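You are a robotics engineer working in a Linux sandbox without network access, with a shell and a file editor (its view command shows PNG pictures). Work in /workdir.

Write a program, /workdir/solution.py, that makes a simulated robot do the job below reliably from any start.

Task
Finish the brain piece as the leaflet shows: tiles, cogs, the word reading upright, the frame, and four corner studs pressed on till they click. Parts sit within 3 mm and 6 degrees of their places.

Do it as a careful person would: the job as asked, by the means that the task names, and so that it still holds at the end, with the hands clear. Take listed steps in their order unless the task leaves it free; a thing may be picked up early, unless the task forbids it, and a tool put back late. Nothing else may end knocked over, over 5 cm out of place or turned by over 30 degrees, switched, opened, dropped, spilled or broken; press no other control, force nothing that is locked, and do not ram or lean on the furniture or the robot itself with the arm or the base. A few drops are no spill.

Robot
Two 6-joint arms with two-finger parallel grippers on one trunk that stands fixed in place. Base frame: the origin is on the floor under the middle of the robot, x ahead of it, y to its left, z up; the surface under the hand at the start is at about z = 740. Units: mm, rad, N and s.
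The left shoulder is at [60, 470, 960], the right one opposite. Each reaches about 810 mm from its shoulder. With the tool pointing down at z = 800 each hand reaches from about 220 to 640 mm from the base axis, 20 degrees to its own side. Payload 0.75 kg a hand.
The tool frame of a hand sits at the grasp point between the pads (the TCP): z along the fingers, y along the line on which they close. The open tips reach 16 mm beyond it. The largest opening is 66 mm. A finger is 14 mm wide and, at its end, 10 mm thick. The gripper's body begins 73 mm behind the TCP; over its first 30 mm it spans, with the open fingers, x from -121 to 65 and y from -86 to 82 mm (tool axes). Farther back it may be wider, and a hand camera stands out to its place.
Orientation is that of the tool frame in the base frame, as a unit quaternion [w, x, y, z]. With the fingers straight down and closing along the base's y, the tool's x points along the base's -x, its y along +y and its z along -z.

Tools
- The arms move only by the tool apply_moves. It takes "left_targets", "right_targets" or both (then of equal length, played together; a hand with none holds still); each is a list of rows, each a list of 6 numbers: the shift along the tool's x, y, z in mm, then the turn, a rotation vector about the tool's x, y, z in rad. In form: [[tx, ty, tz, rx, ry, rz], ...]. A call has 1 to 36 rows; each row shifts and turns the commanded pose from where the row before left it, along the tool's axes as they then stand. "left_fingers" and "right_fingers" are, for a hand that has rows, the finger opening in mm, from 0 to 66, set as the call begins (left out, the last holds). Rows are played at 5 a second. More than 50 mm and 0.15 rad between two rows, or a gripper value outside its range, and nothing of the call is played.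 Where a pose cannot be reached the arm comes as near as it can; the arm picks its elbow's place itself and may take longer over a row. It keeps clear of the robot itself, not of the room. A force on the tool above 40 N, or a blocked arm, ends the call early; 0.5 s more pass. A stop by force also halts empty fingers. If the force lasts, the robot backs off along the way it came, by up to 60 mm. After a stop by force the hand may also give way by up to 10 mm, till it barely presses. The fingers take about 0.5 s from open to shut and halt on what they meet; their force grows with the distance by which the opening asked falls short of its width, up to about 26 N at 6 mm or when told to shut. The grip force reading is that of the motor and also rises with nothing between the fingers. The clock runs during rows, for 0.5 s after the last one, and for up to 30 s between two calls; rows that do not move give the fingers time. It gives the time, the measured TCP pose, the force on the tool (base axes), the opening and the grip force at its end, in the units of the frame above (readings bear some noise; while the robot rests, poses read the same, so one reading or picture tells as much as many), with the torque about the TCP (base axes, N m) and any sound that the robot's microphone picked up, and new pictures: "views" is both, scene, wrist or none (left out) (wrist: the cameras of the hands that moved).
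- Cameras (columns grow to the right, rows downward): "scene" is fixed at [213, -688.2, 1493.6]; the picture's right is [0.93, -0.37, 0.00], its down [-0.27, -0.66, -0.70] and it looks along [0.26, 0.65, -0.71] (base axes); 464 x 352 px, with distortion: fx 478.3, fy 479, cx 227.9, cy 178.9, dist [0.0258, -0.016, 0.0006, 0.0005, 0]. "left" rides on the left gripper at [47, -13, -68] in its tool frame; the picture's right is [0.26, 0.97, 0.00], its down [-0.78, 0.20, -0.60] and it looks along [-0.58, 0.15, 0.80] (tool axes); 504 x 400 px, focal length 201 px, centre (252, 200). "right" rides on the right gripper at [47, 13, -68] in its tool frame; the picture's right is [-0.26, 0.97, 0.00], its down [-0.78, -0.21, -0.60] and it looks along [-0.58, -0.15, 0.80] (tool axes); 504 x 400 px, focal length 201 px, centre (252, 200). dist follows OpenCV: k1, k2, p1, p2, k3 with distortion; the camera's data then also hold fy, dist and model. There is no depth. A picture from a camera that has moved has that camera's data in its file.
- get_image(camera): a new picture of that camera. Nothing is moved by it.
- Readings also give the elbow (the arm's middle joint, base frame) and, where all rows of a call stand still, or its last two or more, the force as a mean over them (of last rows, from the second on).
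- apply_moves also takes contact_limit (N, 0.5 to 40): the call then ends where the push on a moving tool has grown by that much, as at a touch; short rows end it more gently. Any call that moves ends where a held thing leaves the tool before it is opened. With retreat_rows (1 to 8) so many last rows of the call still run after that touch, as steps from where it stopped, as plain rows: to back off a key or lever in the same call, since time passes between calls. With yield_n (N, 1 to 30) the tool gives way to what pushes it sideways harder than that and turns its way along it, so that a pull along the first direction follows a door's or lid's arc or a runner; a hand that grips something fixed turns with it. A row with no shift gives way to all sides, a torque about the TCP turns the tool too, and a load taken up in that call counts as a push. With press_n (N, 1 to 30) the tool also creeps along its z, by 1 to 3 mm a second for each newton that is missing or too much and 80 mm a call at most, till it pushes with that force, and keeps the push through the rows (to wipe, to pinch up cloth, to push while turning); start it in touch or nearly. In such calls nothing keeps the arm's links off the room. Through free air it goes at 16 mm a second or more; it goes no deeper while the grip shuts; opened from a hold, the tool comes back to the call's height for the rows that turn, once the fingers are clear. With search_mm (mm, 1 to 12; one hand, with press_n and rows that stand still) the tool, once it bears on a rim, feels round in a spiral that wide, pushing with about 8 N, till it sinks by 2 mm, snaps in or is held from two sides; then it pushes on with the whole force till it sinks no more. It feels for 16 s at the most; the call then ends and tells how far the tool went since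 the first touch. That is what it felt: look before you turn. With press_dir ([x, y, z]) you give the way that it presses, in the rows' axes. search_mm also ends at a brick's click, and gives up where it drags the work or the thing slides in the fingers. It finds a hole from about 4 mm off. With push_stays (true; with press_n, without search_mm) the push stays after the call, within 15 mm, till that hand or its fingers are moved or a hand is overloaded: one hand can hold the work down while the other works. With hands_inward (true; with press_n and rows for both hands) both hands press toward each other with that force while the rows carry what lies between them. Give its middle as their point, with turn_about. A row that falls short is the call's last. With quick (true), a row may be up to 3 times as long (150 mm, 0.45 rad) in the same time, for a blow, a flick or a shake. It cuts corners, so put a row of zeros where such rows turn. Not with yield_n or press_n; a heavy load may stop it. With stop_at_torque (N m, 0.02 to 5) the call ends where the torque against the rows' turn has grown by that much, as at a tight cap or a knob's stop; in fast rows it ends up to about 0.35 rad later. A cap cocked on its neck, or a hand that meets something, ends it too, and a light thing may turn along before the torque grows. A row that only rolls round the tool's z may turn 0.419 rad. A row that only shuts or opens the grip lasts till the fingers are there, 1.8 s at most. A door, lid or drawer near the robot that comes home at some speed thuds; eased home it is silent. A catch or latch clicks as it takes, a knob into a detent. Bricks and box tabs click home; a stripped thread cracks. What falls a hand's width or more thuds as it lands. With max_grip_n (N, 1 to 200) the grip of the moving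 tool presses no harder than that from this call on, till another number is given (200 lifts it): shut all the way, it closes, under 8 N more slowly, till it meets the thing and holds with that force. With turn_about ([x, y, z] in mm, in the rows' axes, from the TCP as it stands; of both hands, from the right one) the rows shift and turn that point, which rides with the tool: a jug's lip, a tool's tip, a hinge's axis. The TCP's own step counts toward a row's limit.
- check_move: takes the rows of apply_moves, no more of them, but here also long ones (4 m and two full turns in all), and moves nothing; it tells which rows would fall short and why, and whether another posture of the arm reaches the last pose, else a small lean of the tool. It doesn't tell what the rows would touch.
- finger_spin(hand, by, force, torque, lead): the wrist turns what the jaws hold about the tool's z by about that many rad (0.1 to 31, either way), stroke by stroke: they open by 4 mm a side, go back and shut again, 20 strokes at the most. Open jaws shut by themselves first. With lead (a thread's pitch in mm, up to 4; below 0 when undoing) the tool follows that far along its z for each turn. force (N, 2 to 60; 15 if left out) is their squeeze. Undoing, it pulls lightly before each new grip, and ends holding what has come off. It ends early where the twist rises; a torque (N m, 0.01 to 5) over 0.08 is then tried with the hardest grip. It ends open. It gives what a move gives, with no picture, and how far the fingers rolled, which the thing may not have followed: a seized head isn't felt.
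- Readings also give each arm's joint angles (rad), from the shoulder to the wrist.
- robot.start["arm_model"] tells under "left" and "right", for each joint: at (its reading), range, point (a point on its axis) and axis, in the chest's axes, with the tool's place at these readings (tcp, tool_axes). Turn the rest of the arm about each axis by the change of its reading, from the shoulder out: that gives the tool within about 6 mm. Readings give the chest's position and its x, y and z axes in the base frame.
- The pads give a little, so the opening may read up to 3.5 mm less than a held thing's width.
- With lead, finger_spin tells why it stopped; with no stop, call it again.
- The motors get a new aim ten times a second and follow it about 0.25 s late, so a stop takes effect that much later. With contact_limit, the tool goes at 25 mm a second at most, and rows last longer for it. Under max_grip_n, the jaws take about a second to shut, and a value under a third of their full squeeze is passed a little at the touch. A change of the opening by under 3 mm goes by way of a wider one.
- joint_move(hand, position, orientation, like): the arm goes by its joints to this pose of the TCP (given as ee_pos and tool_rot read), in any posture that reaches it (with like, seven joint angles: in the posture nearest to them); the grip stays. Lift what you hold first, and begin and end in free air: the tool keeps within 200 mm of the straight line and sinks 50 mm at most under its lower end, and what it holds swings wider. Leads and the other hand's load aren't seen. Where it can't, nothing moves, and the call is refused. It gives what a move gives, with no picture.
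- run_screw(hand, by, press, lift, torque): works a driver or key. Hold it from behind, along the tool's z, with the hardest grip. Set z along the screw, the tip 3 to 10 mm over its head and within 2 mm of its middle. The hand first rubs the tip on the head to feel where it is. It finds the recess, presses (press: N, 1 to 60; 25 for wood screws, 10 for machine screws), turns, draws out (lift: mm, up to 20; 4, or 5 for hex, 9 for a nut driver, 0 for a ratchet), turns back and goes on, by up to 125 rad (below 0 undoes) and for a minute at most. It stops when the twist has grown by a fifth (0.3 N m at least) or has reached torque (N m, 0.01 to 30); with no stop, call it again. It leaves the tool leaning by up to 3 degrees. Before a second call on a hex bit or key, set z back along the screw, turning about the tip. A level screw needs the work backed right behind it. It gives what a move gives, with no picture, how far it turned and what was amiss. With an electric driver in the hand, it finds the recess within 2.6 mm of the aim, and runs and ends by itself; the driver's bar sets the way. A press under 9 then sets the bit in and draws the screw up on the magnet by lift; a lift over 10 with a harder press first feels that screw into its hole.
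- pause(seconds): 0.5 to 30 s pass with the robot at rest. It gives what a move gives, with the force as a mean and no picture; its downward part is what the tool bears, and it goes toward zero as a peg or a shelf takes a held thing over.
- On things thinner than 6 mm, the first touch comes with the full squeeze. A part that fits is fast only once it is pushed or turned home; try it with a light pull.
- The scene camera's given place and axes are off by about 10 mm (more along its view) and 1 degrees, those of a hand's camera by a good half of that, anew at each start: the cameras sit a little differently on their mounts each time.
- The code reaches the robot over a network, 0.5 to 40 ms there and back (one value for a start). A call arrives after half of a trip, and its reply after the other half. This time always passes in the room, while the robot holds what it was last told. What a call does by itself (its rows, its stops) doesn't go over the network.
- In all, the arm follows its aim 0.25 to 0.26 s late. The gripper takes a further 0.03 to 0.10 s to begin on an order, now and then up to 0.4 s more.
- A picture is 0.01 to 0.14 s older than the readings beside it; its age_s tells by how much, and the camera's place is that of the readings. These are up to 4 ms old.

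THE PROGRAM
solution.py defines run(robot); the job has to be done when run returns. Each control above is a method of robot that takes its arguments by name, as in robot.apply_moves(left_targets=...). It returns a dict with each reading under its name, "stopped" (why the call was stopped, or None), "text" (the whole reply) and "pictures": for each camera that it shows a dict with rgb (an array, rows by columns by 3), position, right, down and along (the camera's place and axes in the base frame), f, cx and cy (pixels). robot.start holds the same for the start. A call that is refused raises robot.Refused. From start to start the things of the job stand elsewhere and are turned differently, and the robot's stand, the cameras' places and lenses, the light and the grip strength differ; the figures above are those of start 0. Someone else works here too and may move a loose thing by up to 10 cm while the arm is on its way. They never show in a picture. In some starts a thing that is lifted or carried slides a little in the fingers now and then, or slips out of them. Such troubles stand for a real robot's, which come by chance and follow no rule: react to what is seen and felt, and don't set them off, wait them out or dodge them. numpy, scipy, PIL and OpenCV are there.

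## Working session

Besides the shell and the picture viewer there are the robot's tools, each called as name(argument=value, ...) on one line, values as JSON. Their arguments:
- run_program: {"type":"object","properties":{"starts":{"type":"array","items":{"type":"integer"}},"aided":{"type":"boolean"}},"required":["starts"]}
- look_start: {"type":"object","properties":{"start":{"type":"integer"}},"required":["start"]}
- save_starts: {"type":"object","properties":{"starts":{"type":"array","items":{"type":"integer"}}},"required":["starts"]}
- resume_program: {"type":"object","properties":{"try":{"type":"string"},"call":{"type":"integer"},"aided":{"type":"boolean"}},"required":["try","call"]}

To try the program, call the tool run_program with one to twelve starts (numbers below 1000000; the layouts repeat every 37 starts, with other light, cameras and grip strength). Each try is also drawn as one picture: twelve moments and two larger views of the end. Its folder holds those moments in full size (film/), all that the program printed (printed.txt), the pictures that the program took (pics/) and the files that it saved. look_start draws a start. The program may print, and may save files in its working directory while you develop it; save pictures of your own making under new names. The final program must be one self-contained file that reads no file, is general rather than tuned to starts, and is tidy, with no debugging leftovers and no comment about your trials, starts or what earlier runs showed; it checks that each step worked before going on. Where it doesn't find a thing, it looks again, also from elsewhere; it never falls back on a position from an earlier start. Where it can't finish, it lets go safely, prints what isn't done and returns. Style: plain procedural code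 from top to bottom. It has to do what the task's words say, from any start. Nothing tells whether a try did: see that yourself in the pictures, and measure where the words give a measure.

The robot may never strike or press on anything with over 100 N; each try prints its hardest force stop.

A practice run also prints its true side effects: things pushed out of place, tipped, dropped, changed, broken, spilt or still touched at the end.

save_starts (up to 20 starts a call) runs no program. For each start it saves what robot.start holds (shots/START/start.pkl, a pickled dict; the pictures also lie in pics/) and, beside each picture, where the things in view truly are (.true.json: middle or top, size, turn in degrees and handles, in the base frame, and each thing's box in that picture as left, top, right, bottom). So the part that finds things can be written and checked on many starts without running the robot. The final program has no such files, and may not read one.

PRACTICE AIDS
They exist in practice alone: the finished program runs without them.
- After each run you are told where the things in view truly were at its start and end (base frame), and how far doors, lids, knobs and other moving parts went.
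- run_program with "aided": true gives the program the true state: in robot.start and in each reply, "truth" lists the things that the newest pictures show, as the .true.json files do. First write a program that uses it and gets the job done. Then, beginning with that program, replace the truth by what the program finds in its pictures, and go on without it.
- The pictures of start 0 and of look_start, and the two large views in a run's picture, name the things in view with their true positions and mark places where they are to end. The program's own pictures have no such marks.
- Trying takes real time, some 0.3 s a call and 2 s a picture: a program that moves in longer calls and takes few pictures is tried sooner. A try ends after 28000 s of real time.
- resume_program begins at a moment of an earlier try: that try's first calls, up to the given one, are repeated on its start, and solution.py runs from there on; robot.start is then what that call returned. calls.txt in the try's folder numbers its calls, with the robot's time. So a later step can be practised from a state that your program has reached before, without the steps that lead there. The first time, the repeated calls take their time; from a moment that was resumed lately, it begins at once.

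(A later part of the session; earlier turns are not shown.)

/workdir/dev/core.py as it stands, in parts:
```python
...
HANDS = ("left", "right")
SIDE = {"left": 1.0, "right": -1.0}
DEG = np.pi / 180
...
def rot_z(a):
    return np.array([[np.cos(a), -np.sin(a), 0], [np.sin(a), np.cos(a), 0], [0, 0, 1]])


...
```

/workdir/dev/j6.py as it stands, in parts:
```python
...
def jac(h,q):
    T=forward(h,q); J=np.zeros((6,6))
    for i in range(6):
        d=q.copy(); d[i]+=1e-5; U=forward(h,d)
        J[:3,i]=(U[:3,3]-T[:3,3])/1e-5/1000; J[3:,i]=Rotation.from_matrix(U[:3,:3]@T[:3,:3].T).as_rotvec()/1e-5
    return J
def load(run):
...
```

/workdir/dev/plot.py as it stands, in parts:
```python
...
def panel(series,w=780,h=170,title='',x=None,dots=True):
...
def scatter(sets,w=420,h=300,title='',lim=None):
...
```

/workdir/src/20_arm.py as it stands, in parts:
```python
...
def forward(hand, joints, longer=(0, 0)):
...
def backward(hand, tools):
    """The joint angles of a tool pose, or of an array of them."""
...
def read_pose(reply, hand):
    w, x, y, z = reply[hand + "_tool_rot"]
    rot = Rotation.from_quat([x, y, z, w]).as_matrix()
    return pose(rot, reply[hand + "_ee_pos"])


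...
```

View /workdir/dev/a.png

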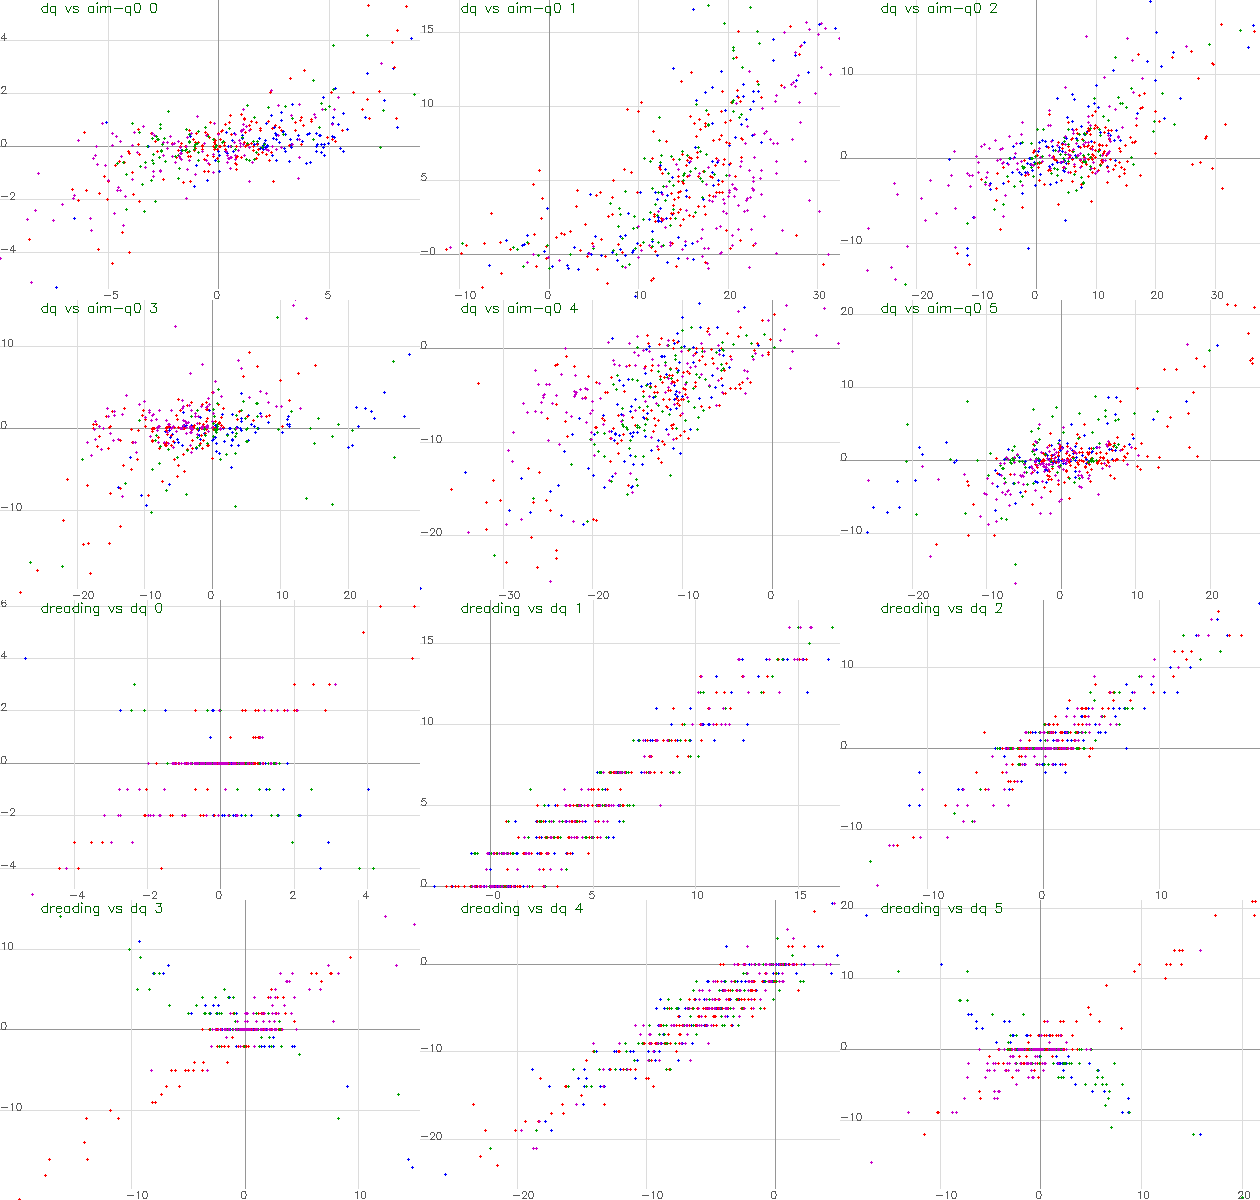

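```bash
cd /workdir; cat > dev/j8.py <<'E'
from j6 import *
np.set_printoptions(suppress=True,linewidth=220,formatter={'float':lambda x:'%5.1f'%x})
D=load('011_start5')
for x in D[30:49]+D[115:135]+D[150:165]: 
    a=x['A'][-1]
    print(x['n'],x['h'][0],'%2d'%len(x['A']),'da',(a-x['a0'])*1e3,'dq',(x['q']-x['q0'])*1e3,'e',(a-x['q'])*1e3,'F',rot_z(-x['q'][0])@x['r'][x['h']+'_force'],'M',10*rot_z(-x['q'][0])@x['r'][x['h']+'_moment'],'%.1f'%x['dt'])
E
cd dev; python3 j8.py
```

```text
31 r 16 da [353.7 202.5 -295.5 -13.6 173.0 -306.7] dq [351.8 159.8 -308.8 -16.0 180.0 -300.7] e [  2.6   9.1   7.5 -10.2  -3.4   2.6] F [  4.2  -1.0   5.5] M [  0.8   4.2  -0.9] 4.1
32 r  1 da [ -0.1   5.3  -1.9   3.5  -0.2  -1.5] dq [  0.8   2.8   1.0   0.1  -3.9   0.7] e [  1.8  11.7   4.5  -6.8   0.2   0.4] F [  4.2  -0.7   5.5] M [  0.7   4.2  -0.2] 0.8
33 r  1 da [  0.6   2.8   2.9   0.1  -5.7   0.5] dq [  0.7   4.9  -0.2   0.0  -4.8  -2.3] e [  1.7   9.5   7.6  -6.8  -0.7   3.2] F [  4.4  -1.3   5.4] M [  0.7   4.2  -0.5] 0.7
34 r  1 da [  0.1   2.3   3.9   0.0  -6.2   0.0] dq [  0.7   2.6   3.7   0.1  -6.3   0.5] e [  1.2   9.3   7.8  -6.8  -0.7   2.7] F [  4.3  -0.1   5.6] M [  0.4   3.8  -0.3] 0.7
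35 r  1 da [ -0.4   3.3   1.9   0.0  -5.2  -0.5] dq [ -0.4   2.4   3.6   0.0  -6.0  -0.5] e [  1.2  10.1   6.1  -6.8   0.2   2.8] F [  4.1  -0.2   5.1] M [  0.4   4.1  -0.6] 0.7
36 r  1 da [ -0.1   4.3  -0.1   0.0  -4.3  -0.1] dq [  1.0   3.8   2.4  -2.1  -4.2   1.7] e [  0.2  10.6   3.7  -4.8   0.1   1.0] F [ -2.5  -0.1   5.6] M [  0.3   4.0  -0.5] 0.7
37 r  1 da [ -0.2   6.0  -3.4   0.0  -2.6  -0.3] dq [ -0.5   5.3   0.4   2.2  -3.6  -1.4] e [  0.4  11.4  -0.1  -6.9   1.2   2.1] F [ -3.2  -0.6   4.5] M [  0.7   4.1  -0.7] 0.7
38 r  1 da [ -0.5   7.0  -5.4  -0.0  -1.6  -0.5] dq [  0.5   7.7  -1.1  -2.1  -0.7   1.3] e [ -0.5  10.6  -4.4  -4.8   0.2   0.4] F [-13.1   0.1   3.6] M [  0.5   4.2  -0.7] 0.8
39 r  1 da [ -2.0   6.1  -3.7   4.7  -6.8  -4.2] dq [ -1.2   3.3  -1.6   4.3  -1.6  -1.6] e [ -1.3  13.5  -6.5  -4.4  -5.0  -2.2] F [-20.6  -0.2   5.8] M [ -0.7   3.3   0.4] 0.7
40 r  1 da [  0.0   4.0   0.5   0.0  -4.5  -0.1] dq [ -1.3   8.9  -8.4  -0.0  -2.5   0.1] e [  0.0   8.6   2.4  -4.4  -7.0  -2.3] F [-18.2   0.9   5.1] M [ -0.5   3.9  -0.2] 0.7
41 r  1 da [  0.0   4.1   0.5   0.0  -4.5  -0.1] dq [ -0.0   2.3   0.2   0.0  -4.5  -0.1] e [  0.0  10.4   2.7  -4.4  -7.1  -2.3] F [ -6.2   1.2   5.1] M [ -0.4   4.1   0.4] 0.7
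42 r  1 da [  0.0   4.1   0.4   0.0  -4.5  -0.1] dq [  0.0   5.3  -0.1   0.0  -3.2  -0.1] e [  0.0   9.1   3.2  -4.4  -8.4  -2.3] F [-13.4   0.7   6.1] M [ -0.5   4.0  -0.2] 0.7
43 r  1 da [  0.0   2.7   0.2   0.0  -3.0  -0.1] dq [ -0.0   0.2  -0.2   0.0  -2.1  -0.0] e [  0.1  11.6   3.6  -4.3  -9.3  -2.4] F [-11.8   0.7   7.8] M [ -0.3   4.1   0.3] 0.8
44 r  1 da [  0.0   2.6   0.2   0.0  -2.8  -0.1] dq [  0.3  -0.8   1.9   0.0  -3.1   0.2] e [ -0.2  15.0   1.9  -4.4  -8.9  -2.6] F [-15.1   0.3   8.5] M [ -0.4   4.0  -0.1] 0.7
45 r  1 da [  0.0   2.4   0.1   0.0  -2.6  -0.1] dq [ -0.1  -0.5   1.4   0.0  -2.8  -0.2] e [ -0.1  18.0   0.7  -4.4  -8.7  -2.5] F [ -4.5   0.9   8.2] M [  0.1   4.6  -0.5] 0.8
46 r  1 da [  0.0   2.3   0.1   0.0  -2.4  -0.1] dq [ -0.1   0.4  -0.5  -0.0   0.1  -0.1] e [  0.1  19.8   1.3  -4.3 -11.1  -2.4] F [ -7.1  -0.6  11.2] M [ -0.3   4.7  -0.1] 0.7
47 r  2 da [  0.0   0.0   0.0   0.0   0.0   0.0] dq [ -0.0   0.5  -1.0  -0.0   0.5   0.0] e [  0.1  19.3   2.3  -4.3 -11.6  -2.4] F [ -6.6   0.1  10.6] M [ -0.7   4.0   0.1] 0.9
48 r  2 da [  0.0   0.0   0.0   0.0   0.0   0.0] dq [  0.0  -0.3  -0.0  -0.0   0.4   0.0] e [  0.1  19.7   2.4  -4.3 -12.0  -2.4] F [ -3.3   0.4   0.2] M [ -0.8  -0.2   0.5] 2.0
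49 r  7 da [  0.3 -107.0 -22.2  -6.3  89.4   8.6] dq [ -0.6 -52.8 -15.2  -5.1  72.1   0.1] e [  1.0 -34.5  -4.6  -5.6   5.3   6.1] F [ -2.5  -0.1  -8.5] M [  0.8  -4.2   0.1] 1.9
116 l 15 da [263.5 140.6 -255.6  12.4 149.7 -55.6] dq [258.8  99.7 -273.0   8.7 155.9 -56.4] e [  2.1   4.6  14.9   3.8  -9.9  -4.9] F [  4.2  -0.4   5.6] M [ -0.5   4.6   0.2] 3.8
117 l  1 da [  1.7   0.7   6.6  -0.1  -7.4   1.4] dq [  0.2   1.3   4.7   0.1  -6.0  -0.2] e [  3.6   4.0  16.8   3.5 -11.3  -3.3] F [  5.2  -0.2   5.3] M [ -0.8   4.6   0.1] 0.9
118 l  1 da [  1.6   1.9   4.2  -0.1  -6.2   1.3] dq [  1.1  -0.1  10.9  -1.0  -9.1   0.9] e [  4.1   5.9  10.1   4.4  -8.3  -3.0] F [  6.8  -0.1   5.0] M [ -0.8   4.2   0.1] 0.7
119 l  1 da [  1.0   6.5  -4.9  -0.2  -1.6   1.0] dq [  0.3   3.2   4.9   1.2  -5.1  -3.1] e [  4.8   9.3   0.3   3.0  -4.8   1.1] F [-11.0  -0.0   4.5] M [ -0.6   3.6   0.7] 0.7
120 l  1 da [  0.5   9.9 -11.8  -0.1   1.8   0.6] dq [  2.2  12.3 -10.7  -1.5   4.4   1.0] e [  3.1   6.9  -0.7   4.4  -7.4   0.8] F [-23.2  -0.0   3.7] M [ -0.3   2.0   0.3] 0.7
121 l  1 da [  0.5   5.7  -3.0  -3.9  -6.9   3.4] dq [  0.4   2.2   1.5  -2.8  -7.4   1.1] e [  3.2  10.3  -5.2   3.3  -7.0   3.0] F [-17.2  -1.6   3.8] M [  0.7   4.4   0.1] 0.7
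122 l  1 da [ -0.3   7.1  -6.2  -0.3  -1.0   1.8] dq [  1.3  10.9 -11.5  -1.3   2.3   1.8] e [  1.6   6.6   0.1   4.3 -10.2   3.0] F [-25.5  -1.4   3.6] M [  0.9   3.1   0.1] 0.7
123 l  1 da [ -1.0   3.7   0.7  -0.1  -4.4   0.8] dq [  0.2   4.2  -1.9   0.9  -4.1   1.6] e [  0.4   6.0   2.6   3.3 -10.6   2.2] F [-15.0  -0.3   3.8] M [ -0.6   4.6   1.0] 0.8
124 l  1 da [ -0.0   3.6   0.9   0.1  -4.4  -0.3] dq [ -0.3  -2.8   7.1   0.2  -8.9   2.0] e [  0.7  12.4  -3.6   3.3  -6.1  -0.1] F [ -3.7  -0.4   7.7] M [ -0.9   6.0   0.8] 0.8
125 l  1 da [  0.0   3.6   0.8   0.1  -4.4  -0.3] dq [ -0.2   0.8  -1.6   0.0   0.8  -0.2] e [  0.9  15.2  -1.2   3.4 -11.3  -0.2] F [-15.3   0.1   8.3] M [ -0.8   5.5   0.5] 0.7
126 l 25 da [  0.0  -0.0   0.0   0.0  -0.0  -0.0] dq [ -1.9  14.7  -5.7   3.0  -5.3   1.2] e [  2.7   0.5   4.5   0.4  -6.0  -1.3] F [  0.9  -1.4   3.8] M [  0.4   2.9  -0.1] 5.5
127 l  1 da [  0.0   2.4   0.5   0.1  -2.8  -0.2] dq [  0.1   0.5  -0.6  -0.0   0.1   0.2] e [  2.6   2.4   5.6   0.5  -8.9  -1.7] F [  0.9  -0.8   3.4] M [  0.1   4.8   0.0] 0.7
128 l  1 da [  0.0   2.4   0.4   0.1  -2.8  -0.2] dq [  0.4   0.1   7.6  -1.8  -8.7   0.7] e [  2.2   4.7  -1.6   2.4  -3.1  -2.5] F [ 10.6   0.3   2.9] M [  0.4   4.7   0.2] 0.7
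129 l  1 da [  0.0   2.4   0.4   0.1  -2.8  -0.2] dq [  0.0   0.2   0.0   0.0  -0.2  -0.0] e [  2.2   7.0  -1.2   2.5  -5.7  -2.7] F [ -5.7  -0.1   5.7] M [  0.2   4.9   0.1] 0.7
130 l  1 da [  0.0   2.4   0.3   0.1  -2.8  -0.2] dq [  0.0   0.3   0.1   0.0  -0.4  -0.0] e [  2.2   9.1  -0.9   2.6  -8.1  -2.8] F [-10.5  -0.9   6.2] M [  0.9   4.9   0.2] 0.8
131 l  1 da [  0.0   2.5   0.3   0.1  -2.8  -0.2] dq [  0.0   0.9  -1.4  -0.0   0.5   0.1] e [  2.2  10.7   0.8   2.7 -11.4  -3.1] F [ -6.2  -0.0   6.7] M [  0.5   5.5  -0.2] 0.7
132 l  1 da [  0.0   2.5   0.3   0.1  -2.7  -0.2] dq [  0.9  -0.5   2.1  -2.1  -2.6   1.6] e [  1.3  13.7  -1.1   4.9 -11.5  -4.8] F [ -7.9  -0.6   7.4] M [  0.7   5.5   0.1] 0.7
133 l  2 da [  0.0   0.0   0.0   0.0   0.0   0.0] dq [  0.0   0.5   0.1   0.0  -0.6  -0.0] e [  1.3  13.2  -1.2   4.8 -10.9  -4.8] F [ -7.6   0.4   6.9] M [  0.3   5.7   0.3] 0.9
134 l  2 da [  0.0   0.0   0.0   0.0   0.0   0.0] dq [ -0.4   9.2  -4.6  -0.0  -0.1  -0.5] e [  1.7   4.0   3.4   4.9 -10.9  -4.3] F [-12.3  -1.1   3.1] M [  0.8   2.4   0.6] 1.2
135 l  7 da [ -2.2 -84.1 -27.1  -5.3  83.0   8.4] dq [ -0.4 -41.0 -20.4   0.4  71.5  -0.9] e [ -0.0 -39.1  -3.4  -0.8   0.6   5.0] F [  0.2  -0.0  -8.5] M [  0.3  -5.0   0.4] 1.9
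151 l  1 da [  0.9   4.7  -1.3   0.4  -3.1  -3.9] dq [ -0.4  12.5  -7.3   0.8   3.4  -3.1] e [  2.8   1.3  12.2  -0.9 -13.4  -3.2] F [-27.2   1.0   2.7] M [  0.1  -4.2  -1.1] 0.7
152 l  1 da [  2.6   0.8   6.5  -4.2 -13.6  -0.0] dq [  0.8  -0.9  11.5  -1.7 -17.5  -1.6] e [  4.6   3.1   7.1  -3.4  -9.5  -1.6] F [  6.2  -0.7   2.7] M [  0.8   4.4  -0.1] 0.7
153 l  1 da [  0.9   5.5  -2.8   0.1  -2.6  -0.9] dq [ -0.1   1.3  -0.5   0.0  -0.8  -0.2] e [  5.6   7.3   4.8  -3.3 -11.2  -2.3] F [-16.5  -1.3   4.1] M [  0.6   2.0  -0.1] 0.7
154 l  1 da [  1.0   5.2  -2.3   0.1  -2.8  -0.8] dq [  1.1   6.0  -3.0   0.4  -0.1  -3.0] e [  5.6   6.5   5.5  -3.5 -14.0  -0.1] F [-13.9  -0.3   4.7] M [  0.8   4.5   0.1] 0.7
155 l  1 da [  1.2   1.5   5.2  -2.8 -10.8   1.3] dq [  2.7   1.2   3.1  -6.8 -15.3  -0.2] e [  4.0   6.7   7.6   0.4  -9.5   1.4] F [  4.8  -0.5   3.8] M [  1.0   4.6  -0.3] 0.7
156 l  1 da [ -0.0  -2.3  12.6  -0.0 -10.5   2.7] dq [  0.4   0.1  14.9  -1.1 -13.5  -0.1] e [  3.6   4.3   5.2   1.4  -6.4   4.2] F [  8.4  -1.0   2.9] M [  0.4   4.1   0.1] 0.8
157 l  1 da [  0.0   3.6   0.8   0.1  -4.4  -0.3] dq [  0.3   0.4   4.5   0.1  -4.9  -0.1] e [  3.3   7.6   1.5   1.4  -6.0   3.9] F [  8.9  -0.2   3.2] M [  0.2   4.6   0.3] 0.7
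158 l  1 da [  0.0   3.7   0.7   0.1  -4.4  -0.3] dq [  0.0   2.4  -0.9   0.0  -1.5  -0.1] e [  3.3   8.8   3.2   1.5  -8.9   3.7] F [ -7.8  -1.3   3.1] M [  0.2   4.5   0.7] 0.7
159 l  1 da [  0.0   3.7   0.6   0.1  -4.3  -0.3] dq [  0.0   4.2   1.0   0.1  -5.2  -0.4] e [  3.3   8.3   2.8   1.5  -8.0   3.7] F [ -9.6  -0.4   4.7] M [  0.3   4.9   0.1] 0.7
160 l  1 da [  0.0   3.8   0.5   0.1  -4.3  -0.3] dq [  0.2   3.7  -2.9   0.0  -0.9   0.2] e [  3.0   8.4   6.2   1.6 -11.4   3.2] F [ -8.8  -0.1   4.9] M [  0.5   3.7   0.5] 0.7
161 l  1 da [  0.0   3.8   0.5   0.1  -4.3  -0.3] dq [  0.4   2.5   2.4  -1.5  -6.2   0.6] e [  2.6   9.7   4.3   3.3  -9.5   2.3] F [ -8.4  -0.4   4.7] M [  0.1   3.8   0.4] 0.7
162 l  1 da [  0.0   2.5   0.3   0.1  -2.8  -0.2] dq [  0.4   2.3  -1.4  -0.0  -0.9   0.4] e [  2.2   9.9   6.0   3.4 -11.3   1.7] F [ -4.2  -0.1   7.2] M [  0.0   5.0   0.9] 0.8
163 l  2 da [  0.0   0.0   0.0   0.0   0.0   0.0] dq [  0.0   0.0   0.0   0.0   0.0   0.0] e [  2.2   9.9   6.0   3.4 -11.3   1.7] F [ -4.1  -1.0   8.1] M [  0.1   5.3   0.7] 0.9
164 l  2 da [  0.0   0.0   0.0   0.0   0.0   0.0] dq [ -0.2   3.5  -1.0   1.7  -1.1  -0.9] e [  2.4   6.4   7.0   1.7 -10.2   2.6] F [ -8.8  -0.4   4.6] M [  0.9   4.4   0.0] 1.1
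165 l  7 da [ -2.3 -81.6 -33.7   2.0  85.1  -3.4] dq [ -0.2 -31.1 -37.8   2.3  82.7   1.9] e [  0.3 -44.1  11.1   1.4  -7.8  -2.7] F [  8.5   0.2  -8.0] M [ -0.4  -4.5   0.3] 2.0
```

```bash
cd /workdir; cat > dev/j9.py <<'E'
from j6 import *
import itertools
np.set_printoptions(suppress=True,linewidth=220,precision=2)
D=load('011_start5')+load('011_start12')
# sequences: a long move followed by single-row calls
seqs=[]
for i,x in enumerate(D):
    if len(x['A'])>1 and i+1<len(D) and len(D[i+1]['A'])==1 and len(x['A'])<25:
        s=[x]; k=i+1
        while k<len(D) and len(D[k]['A'])==1 and D[k]['n']==s[-1]['n']+1: s.append(D[k]); k+=1
        if len(s)>4: seqs.append(s)
for s in seqs:
    for x in s: x['J']=jac(x['h'],x['q'])
def sim(s,w,lam,tp,tr,ticks,comb):
    J=s[1]['J']; W=np.r_[1,1,1,w,w,w]; Jw=J*W[:,None]; G=Jw.T@np.linalg.inv(Jw@Jw.T+lam**2*np.eye(6))@Jw
    x=s[0]; A=np.vstack([x['a0'],x['A']]); c=A[max(len(A)-7,0)].copy(); out=[]
    for x in s:
        A=np.vstack([x['a0'],x['A']])[-7:]
        for a,b in zip(A,A[1:]):
            for t in range(1,ticks+1):
                tgt=a+(b-a)*t/ticks
                for it in range(30):
                    e=J@(tgt-c); ep,er=np.linalg.norm(e[:3]),np.linalg.norm(e[3:])
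                    if (np.hypot(ep/tp,er/tr)<1 if comb else (ep<tp and er<tr)): break
                    c=c+G@(tgt-c)
        out.append(A[-1]-c)
    return np.array(out)
def score(p):
    X=[];Y=[]
    for s in seqs:
        R=sim(s,*p)
        for k in range(2,len(s)-2):
            a,b=s[k-1],s[k]
            for j,sg in ((1,1),(4,-1)):
                if sg*(a['q']-a['q0'])[j]>2e-3 and sg*(b['q']-b['q0'])[j]>2e-3:
                    Y.append(((b['A'][-1]-b['q'])-(a['A'][-1]-a['q']))[j]); X.append(R[k,j]-R[k-1,j])
    X,Y=np.array(X)*1e3,np.array(Y)*1e3
    return np.corrcoef(X,Y)[0,1],X.std(),Y.std(),(Y-X).std(),len(X)
if __name__=='__main__':
    print(len(seqs)); res=[]
    for p in itertools.product((0.15,0.3,1),(0.01,0.05,0.1),(0.5e-3,1e-3,2e-3),(0.005,0.01,0.02),(1,2),(0,)):
        res.append((score(p),p))
    for r,p in sorted(res,key=lambda t:-np.nan_to_num(t[0][0]))[:14]: print(np.array(r),p)
E
cd dev; time python3 j9.py 2>&1 | grep -v Warn | tail -20
```

```text
49
[  0.19   0.45   2.78   2.73 376.  ] (1, 0.05, 0.0005, 0.005, 1, 0)
[  0.19   0.45   2.78   2.73 376.  ] (1, 0.05, 0.0005, 0.01, 1, 0)
[  0.19   0.45   2.78   2.73 376.  ] (1, 0.05, 0.0005, 0.02, 1, 0)
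[  0.17   0.73   2.78   2.75 376.  ] (0.3, 0.05, 0.0005, 0.005, 1, 0)
[  0.17   0.73   2.78   2.75 376.  ] (0.3, 0.05, 0.0005, 0.01, 1, 0)
[  0.17   0.73   2.78   2.75 376.  ] (0.3, 0.05, 0.0005, 0.02, 1, 0)
[  0.14   0.87   2.78   2.8  376.  ] (1, 0.1, 0.001, 0.01, 2, 0)
[  0.14   0.87   2.78   2.8  376.  ] (1, 0.1, 0.001, 0.02, 2, 0)
[  0.14   0.87   2.78   2.8  376.  ] (1, 0.1, 0.001, 0.005, 2, 0)
[  0.13   0.98   2.78   2.82 376.  ] (0.3, 0.1, 0.0005, 0.005, 2, 0)
[  0.13   0.98   2.78   2.82 376.  ] (0.3, 0.1, 0.0005, 0.01, 2, 0)
[  0.13   0.98   2.78   2.82 376.  ] (0.3, 0.1, 0.0005, 0.02, 2, 0)
[  0.13   0.13   2.78   2.77 376.  ] (0.15, 0.01, 0.0005, 0.005, 1, 0)
[  0.13   0.13   2.78   2.77 376.  ] (0.15, 0.01, 0.0005, 0.01, 1, 0)
real	0m20.686s
user	0m20.709s
sys	0m0.161s
```

```bash
cd /workdir; cat > dev/j8.py <<'E'
from j6 import *
np.set_printoptions(suppress=True,linewidth=220,formatter={'float':lambda x:'%5.1f'%x})
def torques(x):
    h=x['h']; J=jac(h,x['q']); T=forward(h,x['q']); lever=-0.1997*T[:3,2]
    Jw=J[:3]+np.cross(J[3:].T,lever).T
    return np.r_[(Jw.T@x['r'][h+'_force'])[:3],(J[3:].T@x['r'][h+'_moment'])[3:]]
if __name__=='__main__':
  D=load('011_start5')+load('011_start12')
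  for x in D[20:46]+D[107:124]+D[147:162]: 
    a=x['A'][-1]; k=[1,2,4]
    print(x['n'],x['h'][0],'%2d'%len(x['A']),'da',((a-x['a0'])*1e3)[k],'dq',((x['q']-x['q0'])*1e3)[k],'e',((a-x['q'])*1e3)[k],'tau',(-torques(x)*[1,1,1,10,10,10])[k],'j',np.array(x['r'][x['h']+'_joint angles'])[[1,3,5]]/DEG*10)
  ims=[]
  for j in range(6):
    sets=[]
    for run,h,c in (('011_start5','left',(255,0,0)),('011_start5','right',(0,0,255)),('011_start12','left',(0,160,0)),('011_start12','right',(200,0,200))):
        E=[x for x in D if x['run']==run and x['h']==h]
        sets.append((np.array([(x['A'][-1]-x['q'])[j]*1e3 for x in E]),np.array([-torques(x)[j] for x in E]),c))
    ims.append(scatter(sets,title='tau vs e '+str(j)))
  cv2.imwrite('/workdir/dev/a.png',np.vstack([np.hstack(ims[i:i+3]) for i in range(0,6,3)]))
E
cd dev; python3 j8.py
```

```text
21 r  8 da [-64.1 122.9 -95.2] dq [-29.3 119.6 -97.7] e [-32.6   5.2  -0.1] tau [ -3.4   1.9  -4.3] j [375.9 810.7 628.0]
22 r  5 da [ 79.0  29.2 -81.8] dq [ 44.1  17.7 -75.7] e [  2.3  16.6  -6.2] tau [  2.2   1.7  -4.4] j [401.1 822.2 583.8]
23 r  1 da [ -1.0  19.8 -25.6] dq [  1.5  15.0 -16.4] e [ -0.1  21.4 -15.4] tau [  2.5   1.9  -4.0] j [401.1 831.9 574.1]
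24 r  1 da [  4.3   9.6 -21.0] dq [ -0.1  16.0 -28.2] e [  4.4  15.0  -8.2] tau [  2.4   1.9  -3.8] j [401.1 840.0 559.2]
25 r  1 da [  8.8   1.0  -9.8] dq [  7.6   2.0  -9.6] e [  5.5  14.1  -8.4] tau [  3.1   2.4  -3.9] j [406.2 841.1 552.9]
26 r  1 da [  9.3   0.0  -9.3] dq [ 11.7   0.9  -8.6] e [  3.1  13.3  -9.2] tau [  2.5   1.1  -4.2] j [412.0 842.2 547.7]
27 r  1 da [  5.4  -3.9  -1.5] dq [  5.7  -1.6  -2.2] e [  2.7  11.1  -8.5] tau [  2.7   0.8  -4.3] j [414.8 842.2 547.2]
28 r  1 da [-14.1   0.0  -0.0] dq [  0.4  -0.2  -0.0] e [-11.7  11.3  -8.5] tau [  0.3   0.3  -3.2] j [414.8 842.2 546.0]
29 r  2 da [  0.0   0.0   0.0] dq [  0.5  -0.5   0.0] e [-12.2  11.8  -8.5] tau [  0.8   0.6  -2.8] j [414.8 842.2 546.0]
30 r  6 da [-86.4 -24.8  86.5] dq [-65.1  -7.1  74.4] e [-33.6  -5.8   3.6] tau [ -4.9  -2.4   4.2] j [378.7 837.1 587.9]
31 r 16 da [202.5 -295.5 173.0] dq [159.8 -308.8 180.0] e [  9.1   7.5  -3.4] tau [  2.8   2.0  -4.2] j [471.0 658.9 692.1]
32 r  1 da [  5.3  -1.9  -0.2] dq [  2.8   1.0  -3.9] e [ 11.7   4.5   0.2] tau [  2.8   2.0  -4.2] j [472.1 661.2 689.3]
33 r  1 da [  2.8   2.9  -5.7] dq [  4.9  -0.2  -4.8] e [  9.5   7.6  -0.7] tau [  2.7   2.0  -4.2] j [473.8 661.2 685.8]
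34 r  1 da [  2.3   3.9  -6.2] dq [  2.6   3.7  -6.3] e [  9.3   7.8  -0.7] tau [  2.8   2.1  -3.8] j [476.1 662.9 681.8]
35 r  1 da [  3.3   1.9  -5.2] dq [  2.4   3.6  -6.0] e [ 10.1   6.1   0.2] tau [  2.6   1.9  -4.1] j [477.3 665.2 679.0]
36 r  1 da [  4.3  -0.1  -4.3] dq [  3.8   2.4  -4.2] e [ 10.6   3.7   0.1] tau [  3.1   1.2  -4.0] j [480.1 665.2 679.0]
37 r  1 da [  6.0  -3.4  -2.6] dq [  5.3   0.4  -3.6] e [ 11.4  -0.1   1.2] tau [  2.5   0.8  -4.1] j [483.0 665.2 676.1]
38 r  1 da [  7.0  -5.4  -1.6] dq [  7.7  -1.1  -0.7] e [ 10.6  -4.4   0.2] tau [  2.3  -0.7  -4.2] j [487.0 665.2 676.1]
39 r  1 da [  6.1  -3.7  -6.8] dq [  3.3  -1.6  -1.6] e [ 13.5  -6.5  -5.0] tau [  3.6  -1.1  -3.3] j [489.9 664.1 674.9]
40 r  1 da [  4.0   0.5  -4.5] dq [  8.9  -8.4  -2.5] e [  8.6   2.4  -7.0] tau [  3.1  -1.0  -3.9] j [493.9 660.0 672.1]
41 r  1 da [  4.1   0.5  -4.5] dq [  2.3   0.2  -4.5] e [ 10.4   2.7  -7.1] tau [  2.9   0.6  -4.1] j [496.2 660.0 669.2]
42 r  1 da [  4.1   0.4  -4.5] dq [  5.3  -0.1  -3.2] e [  9.1   3.2  -8.4] tau [  3.5  -0.1  -4.0] j [499.0 660.0 669.2]
43 r  1 da [  2.7   0.2  -3.0] dq [  0.2  -0.2  -2.1] e [ 11.6   3.6  -9.3] tau [  4.4   0.6  -4.1] j [499.0 660.0 666.9]
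44 r  1 da [  2.6   0.2  -2.8] dq [ -0.8   1.9  -3.1] e [ 15.0   1.9  -8.9] tau [  4.8   0.3  -4.0] j [499.0 658.9 665.8]
45 r  1 da [  2.4   0.1  -2.6] dq [ -0.5   1.4  -2.8] e [ 18.0   0.7  -8.7] tau [  4.5   1.6  -4.6] j [499.0 658.9 665.8]
46 r  1 da [  2.3   0.1  -2.4] dq [  0.4  -0.5   0.1] e [ 19.8   1.3 -11.1] tau [  6.1   2.1  -4.7] j [499.0 658.9 665.2]
108 l  1 da [  6.2   4.3 -10.5] dq [  8.9  -1.8  -9.8] e [  9.4  -0.6  -2.9] tau [  2.7   0.4  -4.7] j [512.2 645.7 534.0]
109 l  1 da [  3.8   9.1 -12.9] dq [  2.5   3.2 -11.4] e [ 10.7   5.3  -4.4] tau [  2.7   1.8  -4.3] j [513.9 648.0 527.1]
110 l  1 da [  5.7   4.7  -4.7] dq [  7.2   8.7  -8.6] e [  9.1   1.3  -0.5] tau [  1.8  -1.0   4.1] j [519.1 650.9 524.3]
111 l  1 da [  9.0  -1.4  -7.6] dq [ 11.3  -3.2   4.8] e [  6.9   3.1 -13.0] tau [  2.7  -0.4  -4.1] j [524.8 650.9 524.8]
112 l  1 da [  8.7  -6.7  -6.8] dq [  6.2   0.2  -9.2] e [  9.5  -3.9 -10.6] tau [  2.9  -1.1  -4.6] j [528.8 649.2 522.0]
113 l  1 da [-14.2   0.0  -0.0] dq [  1.0  -1.6  -5.1] e [ -5.7  -2.3  -5.5] tau [  0.8  -1.5   0.4] j [528.8 648.0 519.1]
114 l  2 da [  0.0   0.0   0.0] dq [  0.8  -1.8  -0.0] e [ -6.5  -0.4  -5.4] tau [  0.6   1.0  -4.4] j [528.8 648.0 516.8]
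115 l  6 da [-80.6 -13.6  80.7] dq [-50.7 -11.5  79.0] e [-36.3  -2.5  -3.7] tau [ -4.5  -2.4   4.4] j [500.2 642.3 562.1]
116 l 15 da [140.6 -255.6 149.7] dq [ 99.7 -273.0 155.9] e [  4.6  14.9  -9.9] tau [  3.0   1.9  -4.6] j [556.9 485.9 652.0]
117 l  1 da [  0.7   6.6  -7.4] dq [  1.3   4.7  -6.0] e [  4.0  16.8 -11.3] tau [  2.8   1.9  -4.6] j [558.1 487.0 649.2]
118 l  1 da [  1.9   4.2  -6.2] dq [ -0.1  10.9  -9.1] e [  5.9  10.1  -8.3] tau [  2.6   2.0  -4.2] j [559.2 492.7 644.0]
119 l  1 da [  6.5  -4.9  -1.6] dq [  3.2   4.9  -5.1] e [  9.3   0.3  -4.8] tau [  3.0   0.4  -3.7] j [562.1 493.9 642.9]
120 l  1 da [  9.9 -11.8   1.8] dq [ 12.3 -10.7   4.4] e [  6.9  -0.7  -7.4] tau [  2.9  -0.8  -2.0] j [567.2 492.2 642.3]
121 l  1 da [  5.7  -3.0  -6.9] dq [  2.2   1.5  -7.4] e [ 10.3  -5.2  -7.0] tau [  2.7  -0.3  -4.4] j [568.9 491.0 638.8]
122 l  1 da [  7.1  -6.2  -1.0] dq [ 10.9 -11.5   2.3] e [  6.6   0.1 -10.2] tau [  2.8  -1.1  -3.1] j [574.1 487.0 638.8]
123 l  1 da [  3.7   0.7  -4.4] dq [  4.2  -1.9  -4.1] e [  6.0   2.6 -10.6] tau [  2.6  -0.2  -4.6] j [575.8 484.7 637.1]
124 l  1 da [  3.6   0.9  -4.4] dq [ -2.8   7.1  -8.9] e [ 12.4  -3.6  -6.1] tau [  4.5   1.9  -6.0] j [575.8 484.7 634.8]
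148 l  5 da [-132.9 -11.5 116.0] dq [-114.3  -2.9 103.8] e [-17.7  -6.9   5.5] tau [ -3.3  -1.7   4.4] j [151.3 1261.1 322.0]
149 l 19 da [732.3 -1330.9 658.3] dq [705.7 -1345.3 671.5] e [  9.0   7.4  -7.7] tau [  2.8   2.0  -4.9] j [556.9 488.2 707.0]
150 l  1 da [  4.2  -0.8  -6.2] dq [  4.0   0.4  -7.0] e [  9.2   6.2  -6.9] tau [  2.7   1.8  -4.2] j [558.1 489.9 701.9]
151 l  1 da [  4.7  -1.3  -3.1] dq [ 12.5  -7.3   3.4] e [  1.3  12.2 -13.4] tau [  2.6  -1.3   4.2] j [563.8 487.0 703.0]
152 l  1 da [  0.8   6.5 -13.6] dq [ -0.9  11.5 -17.5] e [  3.1   7.1  -9.5] tau [  1.3   1.3  -4.4] j [564.9 491.0 695.0]
153 l  1 da [  5.5  -2.8  -2.6] dq [  1.3  -0.5  -0.8] e [  7.3   4.8 -11.2] tau [  2.9  -0.2  -2.0] j [566.1 491.0 693.9]
154 l  1 da [  5.2  -2.3  -2.8] dq [  6.0  -3.0  -0.1] e [  6.5   5.5 -14.0] tau [  3.1   0.2  -4.5] j [567.8 491.0 693.3]
155 l  1 da [  1.5   5.2 -10.8] dq [  1.2   3.1 -15.3] e [  6.7   7.6  -9.5] tau [  2.0   1.5  -4.5] j [570.1 491.0 685.8]
156 l  1 da [ -2.3  12.6 -10.5] dq [  0.1  14.9 -13.5] e [  4.3   5.2  -6.4] tau [  1.4   1.6  -4.1] j [570.1 500.2 677.8]
157 l  1 da [  3.6   0.8  -4.4] dq [  0.4   4.5  -4.9] e [  7.6   1.5  -6.0] tau [  1.6   1.7  -4.6] j [570.1 501.9 674.9]
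158 l  1 da [  3.7   0.7  -4.4] dq [  2.4  -0.9  -1.5] e [  8.8   3.2  -8.9] tau [  2.0   0.2  -4.5] j [571.2 503.1 673.2]
159 l  1 da [  3.7   0.6  -4.3] dq [  4.2   1.0  -5.2] e [  8.3   2.8  -8.0] tau [  2.9   0.5  -4.9] j [574.1 501.9 672.1]
160 l  1 da [  3.8   0.5  -4.3] dq [  3.7  -2.9  -0.9] e [  8.4   6.2 -11.4] tau [  3.0   0.6  -3.7] j [575.2 501.9 669.2]
161 l  1 da [  3.8   0.5  -4.3] dq [  2.5   2.4  -6.2] e [  9.7   4.3  -9.5] tau [  2.8   0.6  -3.8] j [577.0 501.9 666.9]
162 l  1 da [  2.5   0.3  -2.8] dq [  2.3  -1.4  -0.9] e [  9.9   6.0 -11.3] tau [  4.2   1.7  -5.0] j [578.1 501.9 665.8]
```

View /workdir/dev/a.png

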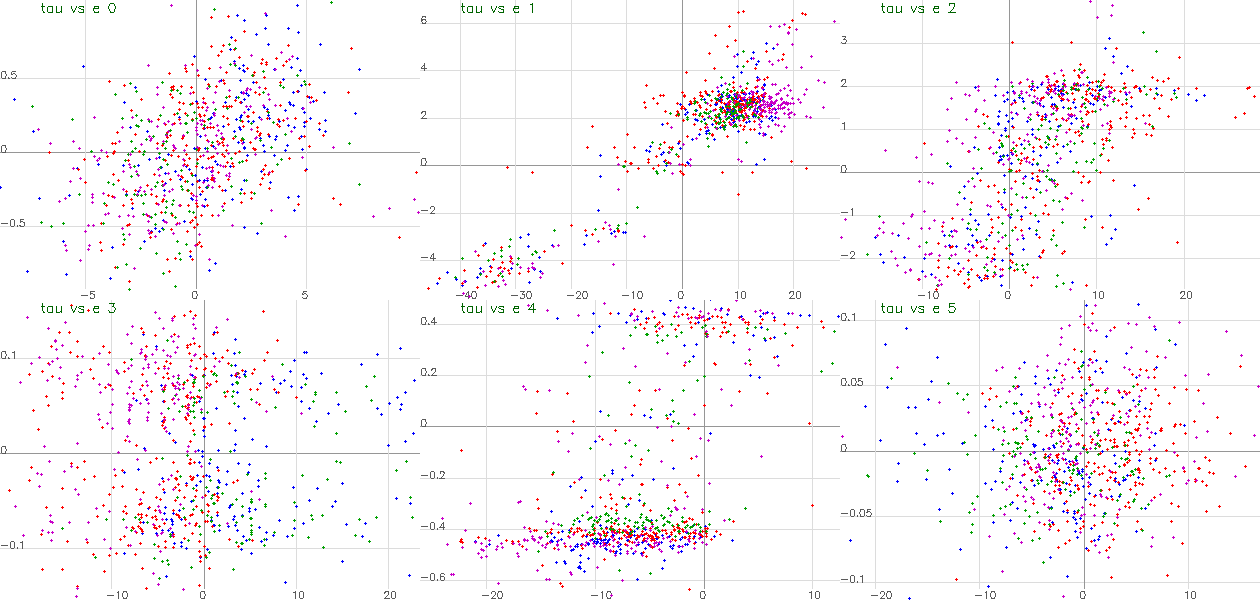

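```bash
cd /workdir; cat > dev/j10.py <<'E'
from j8 import *
np.set_printoptions(suppress=True,linewidth=220,formatter={'float':lambda x:'%6.2f'%x})
def fused(r,h):
    s=SIDE[h]; j=np.delete(r[h+'_joint angles'],2); j=np.round(j/DEG,1)*DEG*[-s,1,1,-s,1,-s]-[0,0,np.pi/2,0,0,0]
    T=read_pose(r,h); q=backward(h,T); J=jac(h,q); W=J*np.r_[[1e3/0.1]*3,[1/0.8e-3]*3][:,None]
    return q+np.linalg.solve(W.T@W+np.eye(6)/0.55e-3**2,(j-q)/0.55e-3**2),j
if __name__=='__main__':
  for run in ('011_start5','011_start12'):
    D=load(run)
    for h in HANDS:
        E=[x for x in D if x['h']==h]
        f=[fused(x['r'],h) for x in E]; Q=np.array([a for a,b in f]); Jr=np.array([b for a,b in f])
        print(run,h,len(E),'fused-reading',(Q-Jr).mean(0)*1e3,(Q-Jr).std(0)*1e3,'pos',np.std([forward(h,q)[:3,3]-x['r'][h+'_ee_pos'] for q,x in zip(Q,E)],0))
        rows=[];y=[];jj=[]
        for x,q in zip(E,Q):
            t=-torques(x); Ji=np.linalg.inv(jac(h,q)); p=forward(h,q)[:3,3]/1e3-[0.4,0,0.8]
            B=Ji@np.block([[np.eye(3),np.cross(np.eye(3),p).T],[np.zeros((3,3)),np.eye(3)]])
            for j in range(6):
                a=np.zeros(18); a[:6]=B[j]; a[6+j]=1; a[12+j]=t[j]; rows.append(a); y.append((x['A'][-1]-q)[j]*1e3); jj.append(j)
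        rows,y,jj=np.array(rows),np.array(y),np.array(jj)
        for cols in (np.arange(6,18),np.arange(18)):
            c=np.linalg.lstsq(np.vstack([rows[:,cols],0.05*np.eye(len(cols))]),np.r_[y,np.zeros(len(cols))],rcond=None)[0]; res=y-rows[:,cols]@c
            print('   ',c,'rms',np.array([res[jj==j].std() for j in range(6)]))
    st=pickle.load(open(f"/workdir/shots/{run.split('start')[1]}/start.pkl",'rb')); print([st[h+k] for h in HANDS for k in ('_ee_pos','_tool_rot','_force')])
E
cd dev; python3 j10.py
```

```text
011_start5 left 172 fused-reading [  0.05  -0.65   0.42  -0.06   0.37  -0.24] [  0.49   0.49   0.38   0.33   0.34   0.23] pos [  0.05   0.06   0.05]
    [  0.71  -6.29   3.74   5.25  -5.54  -3.88   4.01   5.58   2.55  24.77   9.36   8.17] rms [  2.88   5.59   5.17   7.75   4.50   6.51]
    [ -2.72   4.43 -14.39  20.12  13.59   0.13   0.51 -24.94  -5.89  -0.11  -0.57  -1.03   4.39   5.48   2.50   7.36   8.21  21.88] rms [  2.31   5.25   4.92   2.66   3.93   3.67]
011_start5 right 275 fused-reading [ -0.11  -0.61   0.48   0.09   0.38   0.24] [  0.45   0.47   0.42   0.32   0.37   0.30] pos [  0.05   0.06   0.05]
    [  0.58  -6.84   6.69  -4.82  -4.87   2.93   2.21   4.75   3.04   7.02  10.90   9.42] rms [  2.47   7.70   6.48   5.88   5.72   5.12]
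    [ -3.28  -4.28 -12.27 -16.95  11.38  -0.09   0.22 -19.37  -8.00  -0.35   2.85   1.07   2.52   4.76   2.87  14.94   9.40  16.75] rms [  1.93   6.59   4.94   3.23   5.04   4.31]
[[280.9, 73.5, 1080.7], [-0.003, 0.0, 1.0, 0.005], [0.8, -0.9, 0.3], [269.8, -106.3, 1061.2], [-0.003, -0.001, 1.0, -0.005], [0.3, -0.6, 0.4]]
011_start12 left 150 fused-reading [  0.14  -0.66   0.49  -0.13   0.37  -0.19] [  0.45   0.47   0.42   0.34   0.37   0.30] pos [  0.06   0.05   0.05]
    [ -0.54  -6.83   5.20   3.83  -4.86  -3.36   2.78   5.82   2.51   8.90   8.15   6.80] rms [  2.50   4.26   4.74   7.79   4.24   5.74]
    [ -3.08   3.23 -11.69  13.47  14.76  -0.59  -0.98 -22.66  -2.56   3.46  -0.72  -4.25   3.02   5.79   2.39   9.55   7.02   9.35] rms [  1.98   3.92   4.86   2.70   3.87   3.68]
011_start12 right 206 fused-reading [ -0.15  -0.65   0.48   0.19   0.36   0.24] [  0.41   0.47   0.42   0.32   0.35   0.26] pos [  0.05   0.05   0.05]
    [ -0.23  -2.03   0.46  -7.40  -7.58  -0.09   3.21   5.61   3.08  12.27  10.31  16.97] rms [  3.14   6.00   5.76   5.78   6.24   5.67]
    [ -0.75  -3.80 -12.37 -18.10   7.05   1.56   0.92 -20.90  -1.54   1.53  -3.36  -1.34   4.11   5.45   2.91   8.44  10.49  23.60] rms [  2.12   5.99   5.29   3.14   6.32   3.97]
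[[323.7, 144.9, 1062.2], [-0.004, 0.0, 1.0, 0.005], [-0.3, -0.4, -0.8], [275.4, -89.7, 1067.9], [-0.003, -0.001, 1.0, -0.004], [-0.5, 1.3, 0.1]]
```

```bash
cd /workdir; cat > dev/j11.py <<'E'
from j10 import *
ims=[]
for run in ('011_start5','011_start12'):
    D=load(run)
    for h in HANDS:
        E=[x for x in D if x['h']==h and -torques(x)[1]<3.6]
        Q=np.array([fused(x['r'],h)[0] for x in E])
        rows=[];y=[];jj=[]
        for x,q in zip(E,Q):
            t=-torques(x); Ji=np.linalg.inv(jac(h,q)); p=forward(h,q)[:3,3]/1e3-[0.4,0,0.8]
            B=Ji@np.block([[np.eye(3),np.cross(np.eye(3),p).T],[np.zeros((3,3)),np.eye(3)]])
            pitch=q[1]+q[2]; hl=np.cos(pitch+q[4])
            for j in range(6):
                a=np.zeros(23); a[:6]=B[j]; a[6+j]=1; a[12+j]=t[j]
                if j==1: a[18]=np.sin(q[1]+0.2); a[19]=np.cos(pitch)
                if j==2: a[20]=np.cos(pitch); a[21]=hl
                if j==4: a[22]=hl
                rows.append(a); y.append((x['A'][-1]-q)[j]*1e3); jj.append(j)
        rows,y,jj=np.array(rows),np.array(y),np.array(jj)
        c=np.linalg.lstsq(np.vstack([rows,0.05*np.eye(23)]),np.r_[y,np.zeros(23)],rcond=None)[0]; res=y-rows@c
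        print('   ',c,'rms',np.array([res[jj==j].std() for j in range(6)]))
        one=np.array([len(x['A'])==1 for x in E])*1.0
        ims.append(panel([(res[jj==1],(255,0,0)),(res[jj==2],(0,160,0)),(res[jj==4],(0,0,255)),(one*2-16,(0,0,0))],1300,230,run+h))
cv2.imwrite('/workdir/dev/a.png',np.vstack(ims))
E
cd dev; python3 j11.py
```

```text
    [ -2.45   4.54 -13.63  20.85  11.57   0.34   0.76  -5.47   3.01  -2.36  -1.45   0.43   4.58   6.20   2.50   7.31   7.68  23.49 -15.95  -6.16  -9.45  -4.62   0.79] rms [  2.34   3.87   4.66   2.54   3.99   3.72]
    [ -3.74  -4.37 -13.92 -17.23  12.58  -0.49  -0.07 -20.81  18.57  -1.11   6.51   0.82   2.59   5.97   2.80  14.57   7.95  14.18 -13.25  10.26 -32.72   1.70  -8.66] rms [  1.95   5.41   4.68   3.19   4.37   4.34]
    [ -3.51   4.16 -14.21  15.94  14.01  -0.62  -0.87 -27.21  19.90   1.22   5.52  -3.67   3.18   6.29   2.40   6.74   6.75  17.63 -12.38  14.05 -31.76  -7.60  -2.93] rms [  1.88   2.97   4.40   2.54   3.78   3.53]
    [ -0.84  -3.89 -12.74 -18.98   7.35   1.55   0.76  -7.71   3.71   2.16  -3.79  -2.00   4.15   6.41   3.14   9.87   9.95  19.11 -14.44  -3.98  -5.78   1.90   1.29] rms [  2.15   4.38   5.23   3.17   6.38   3.95]
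```

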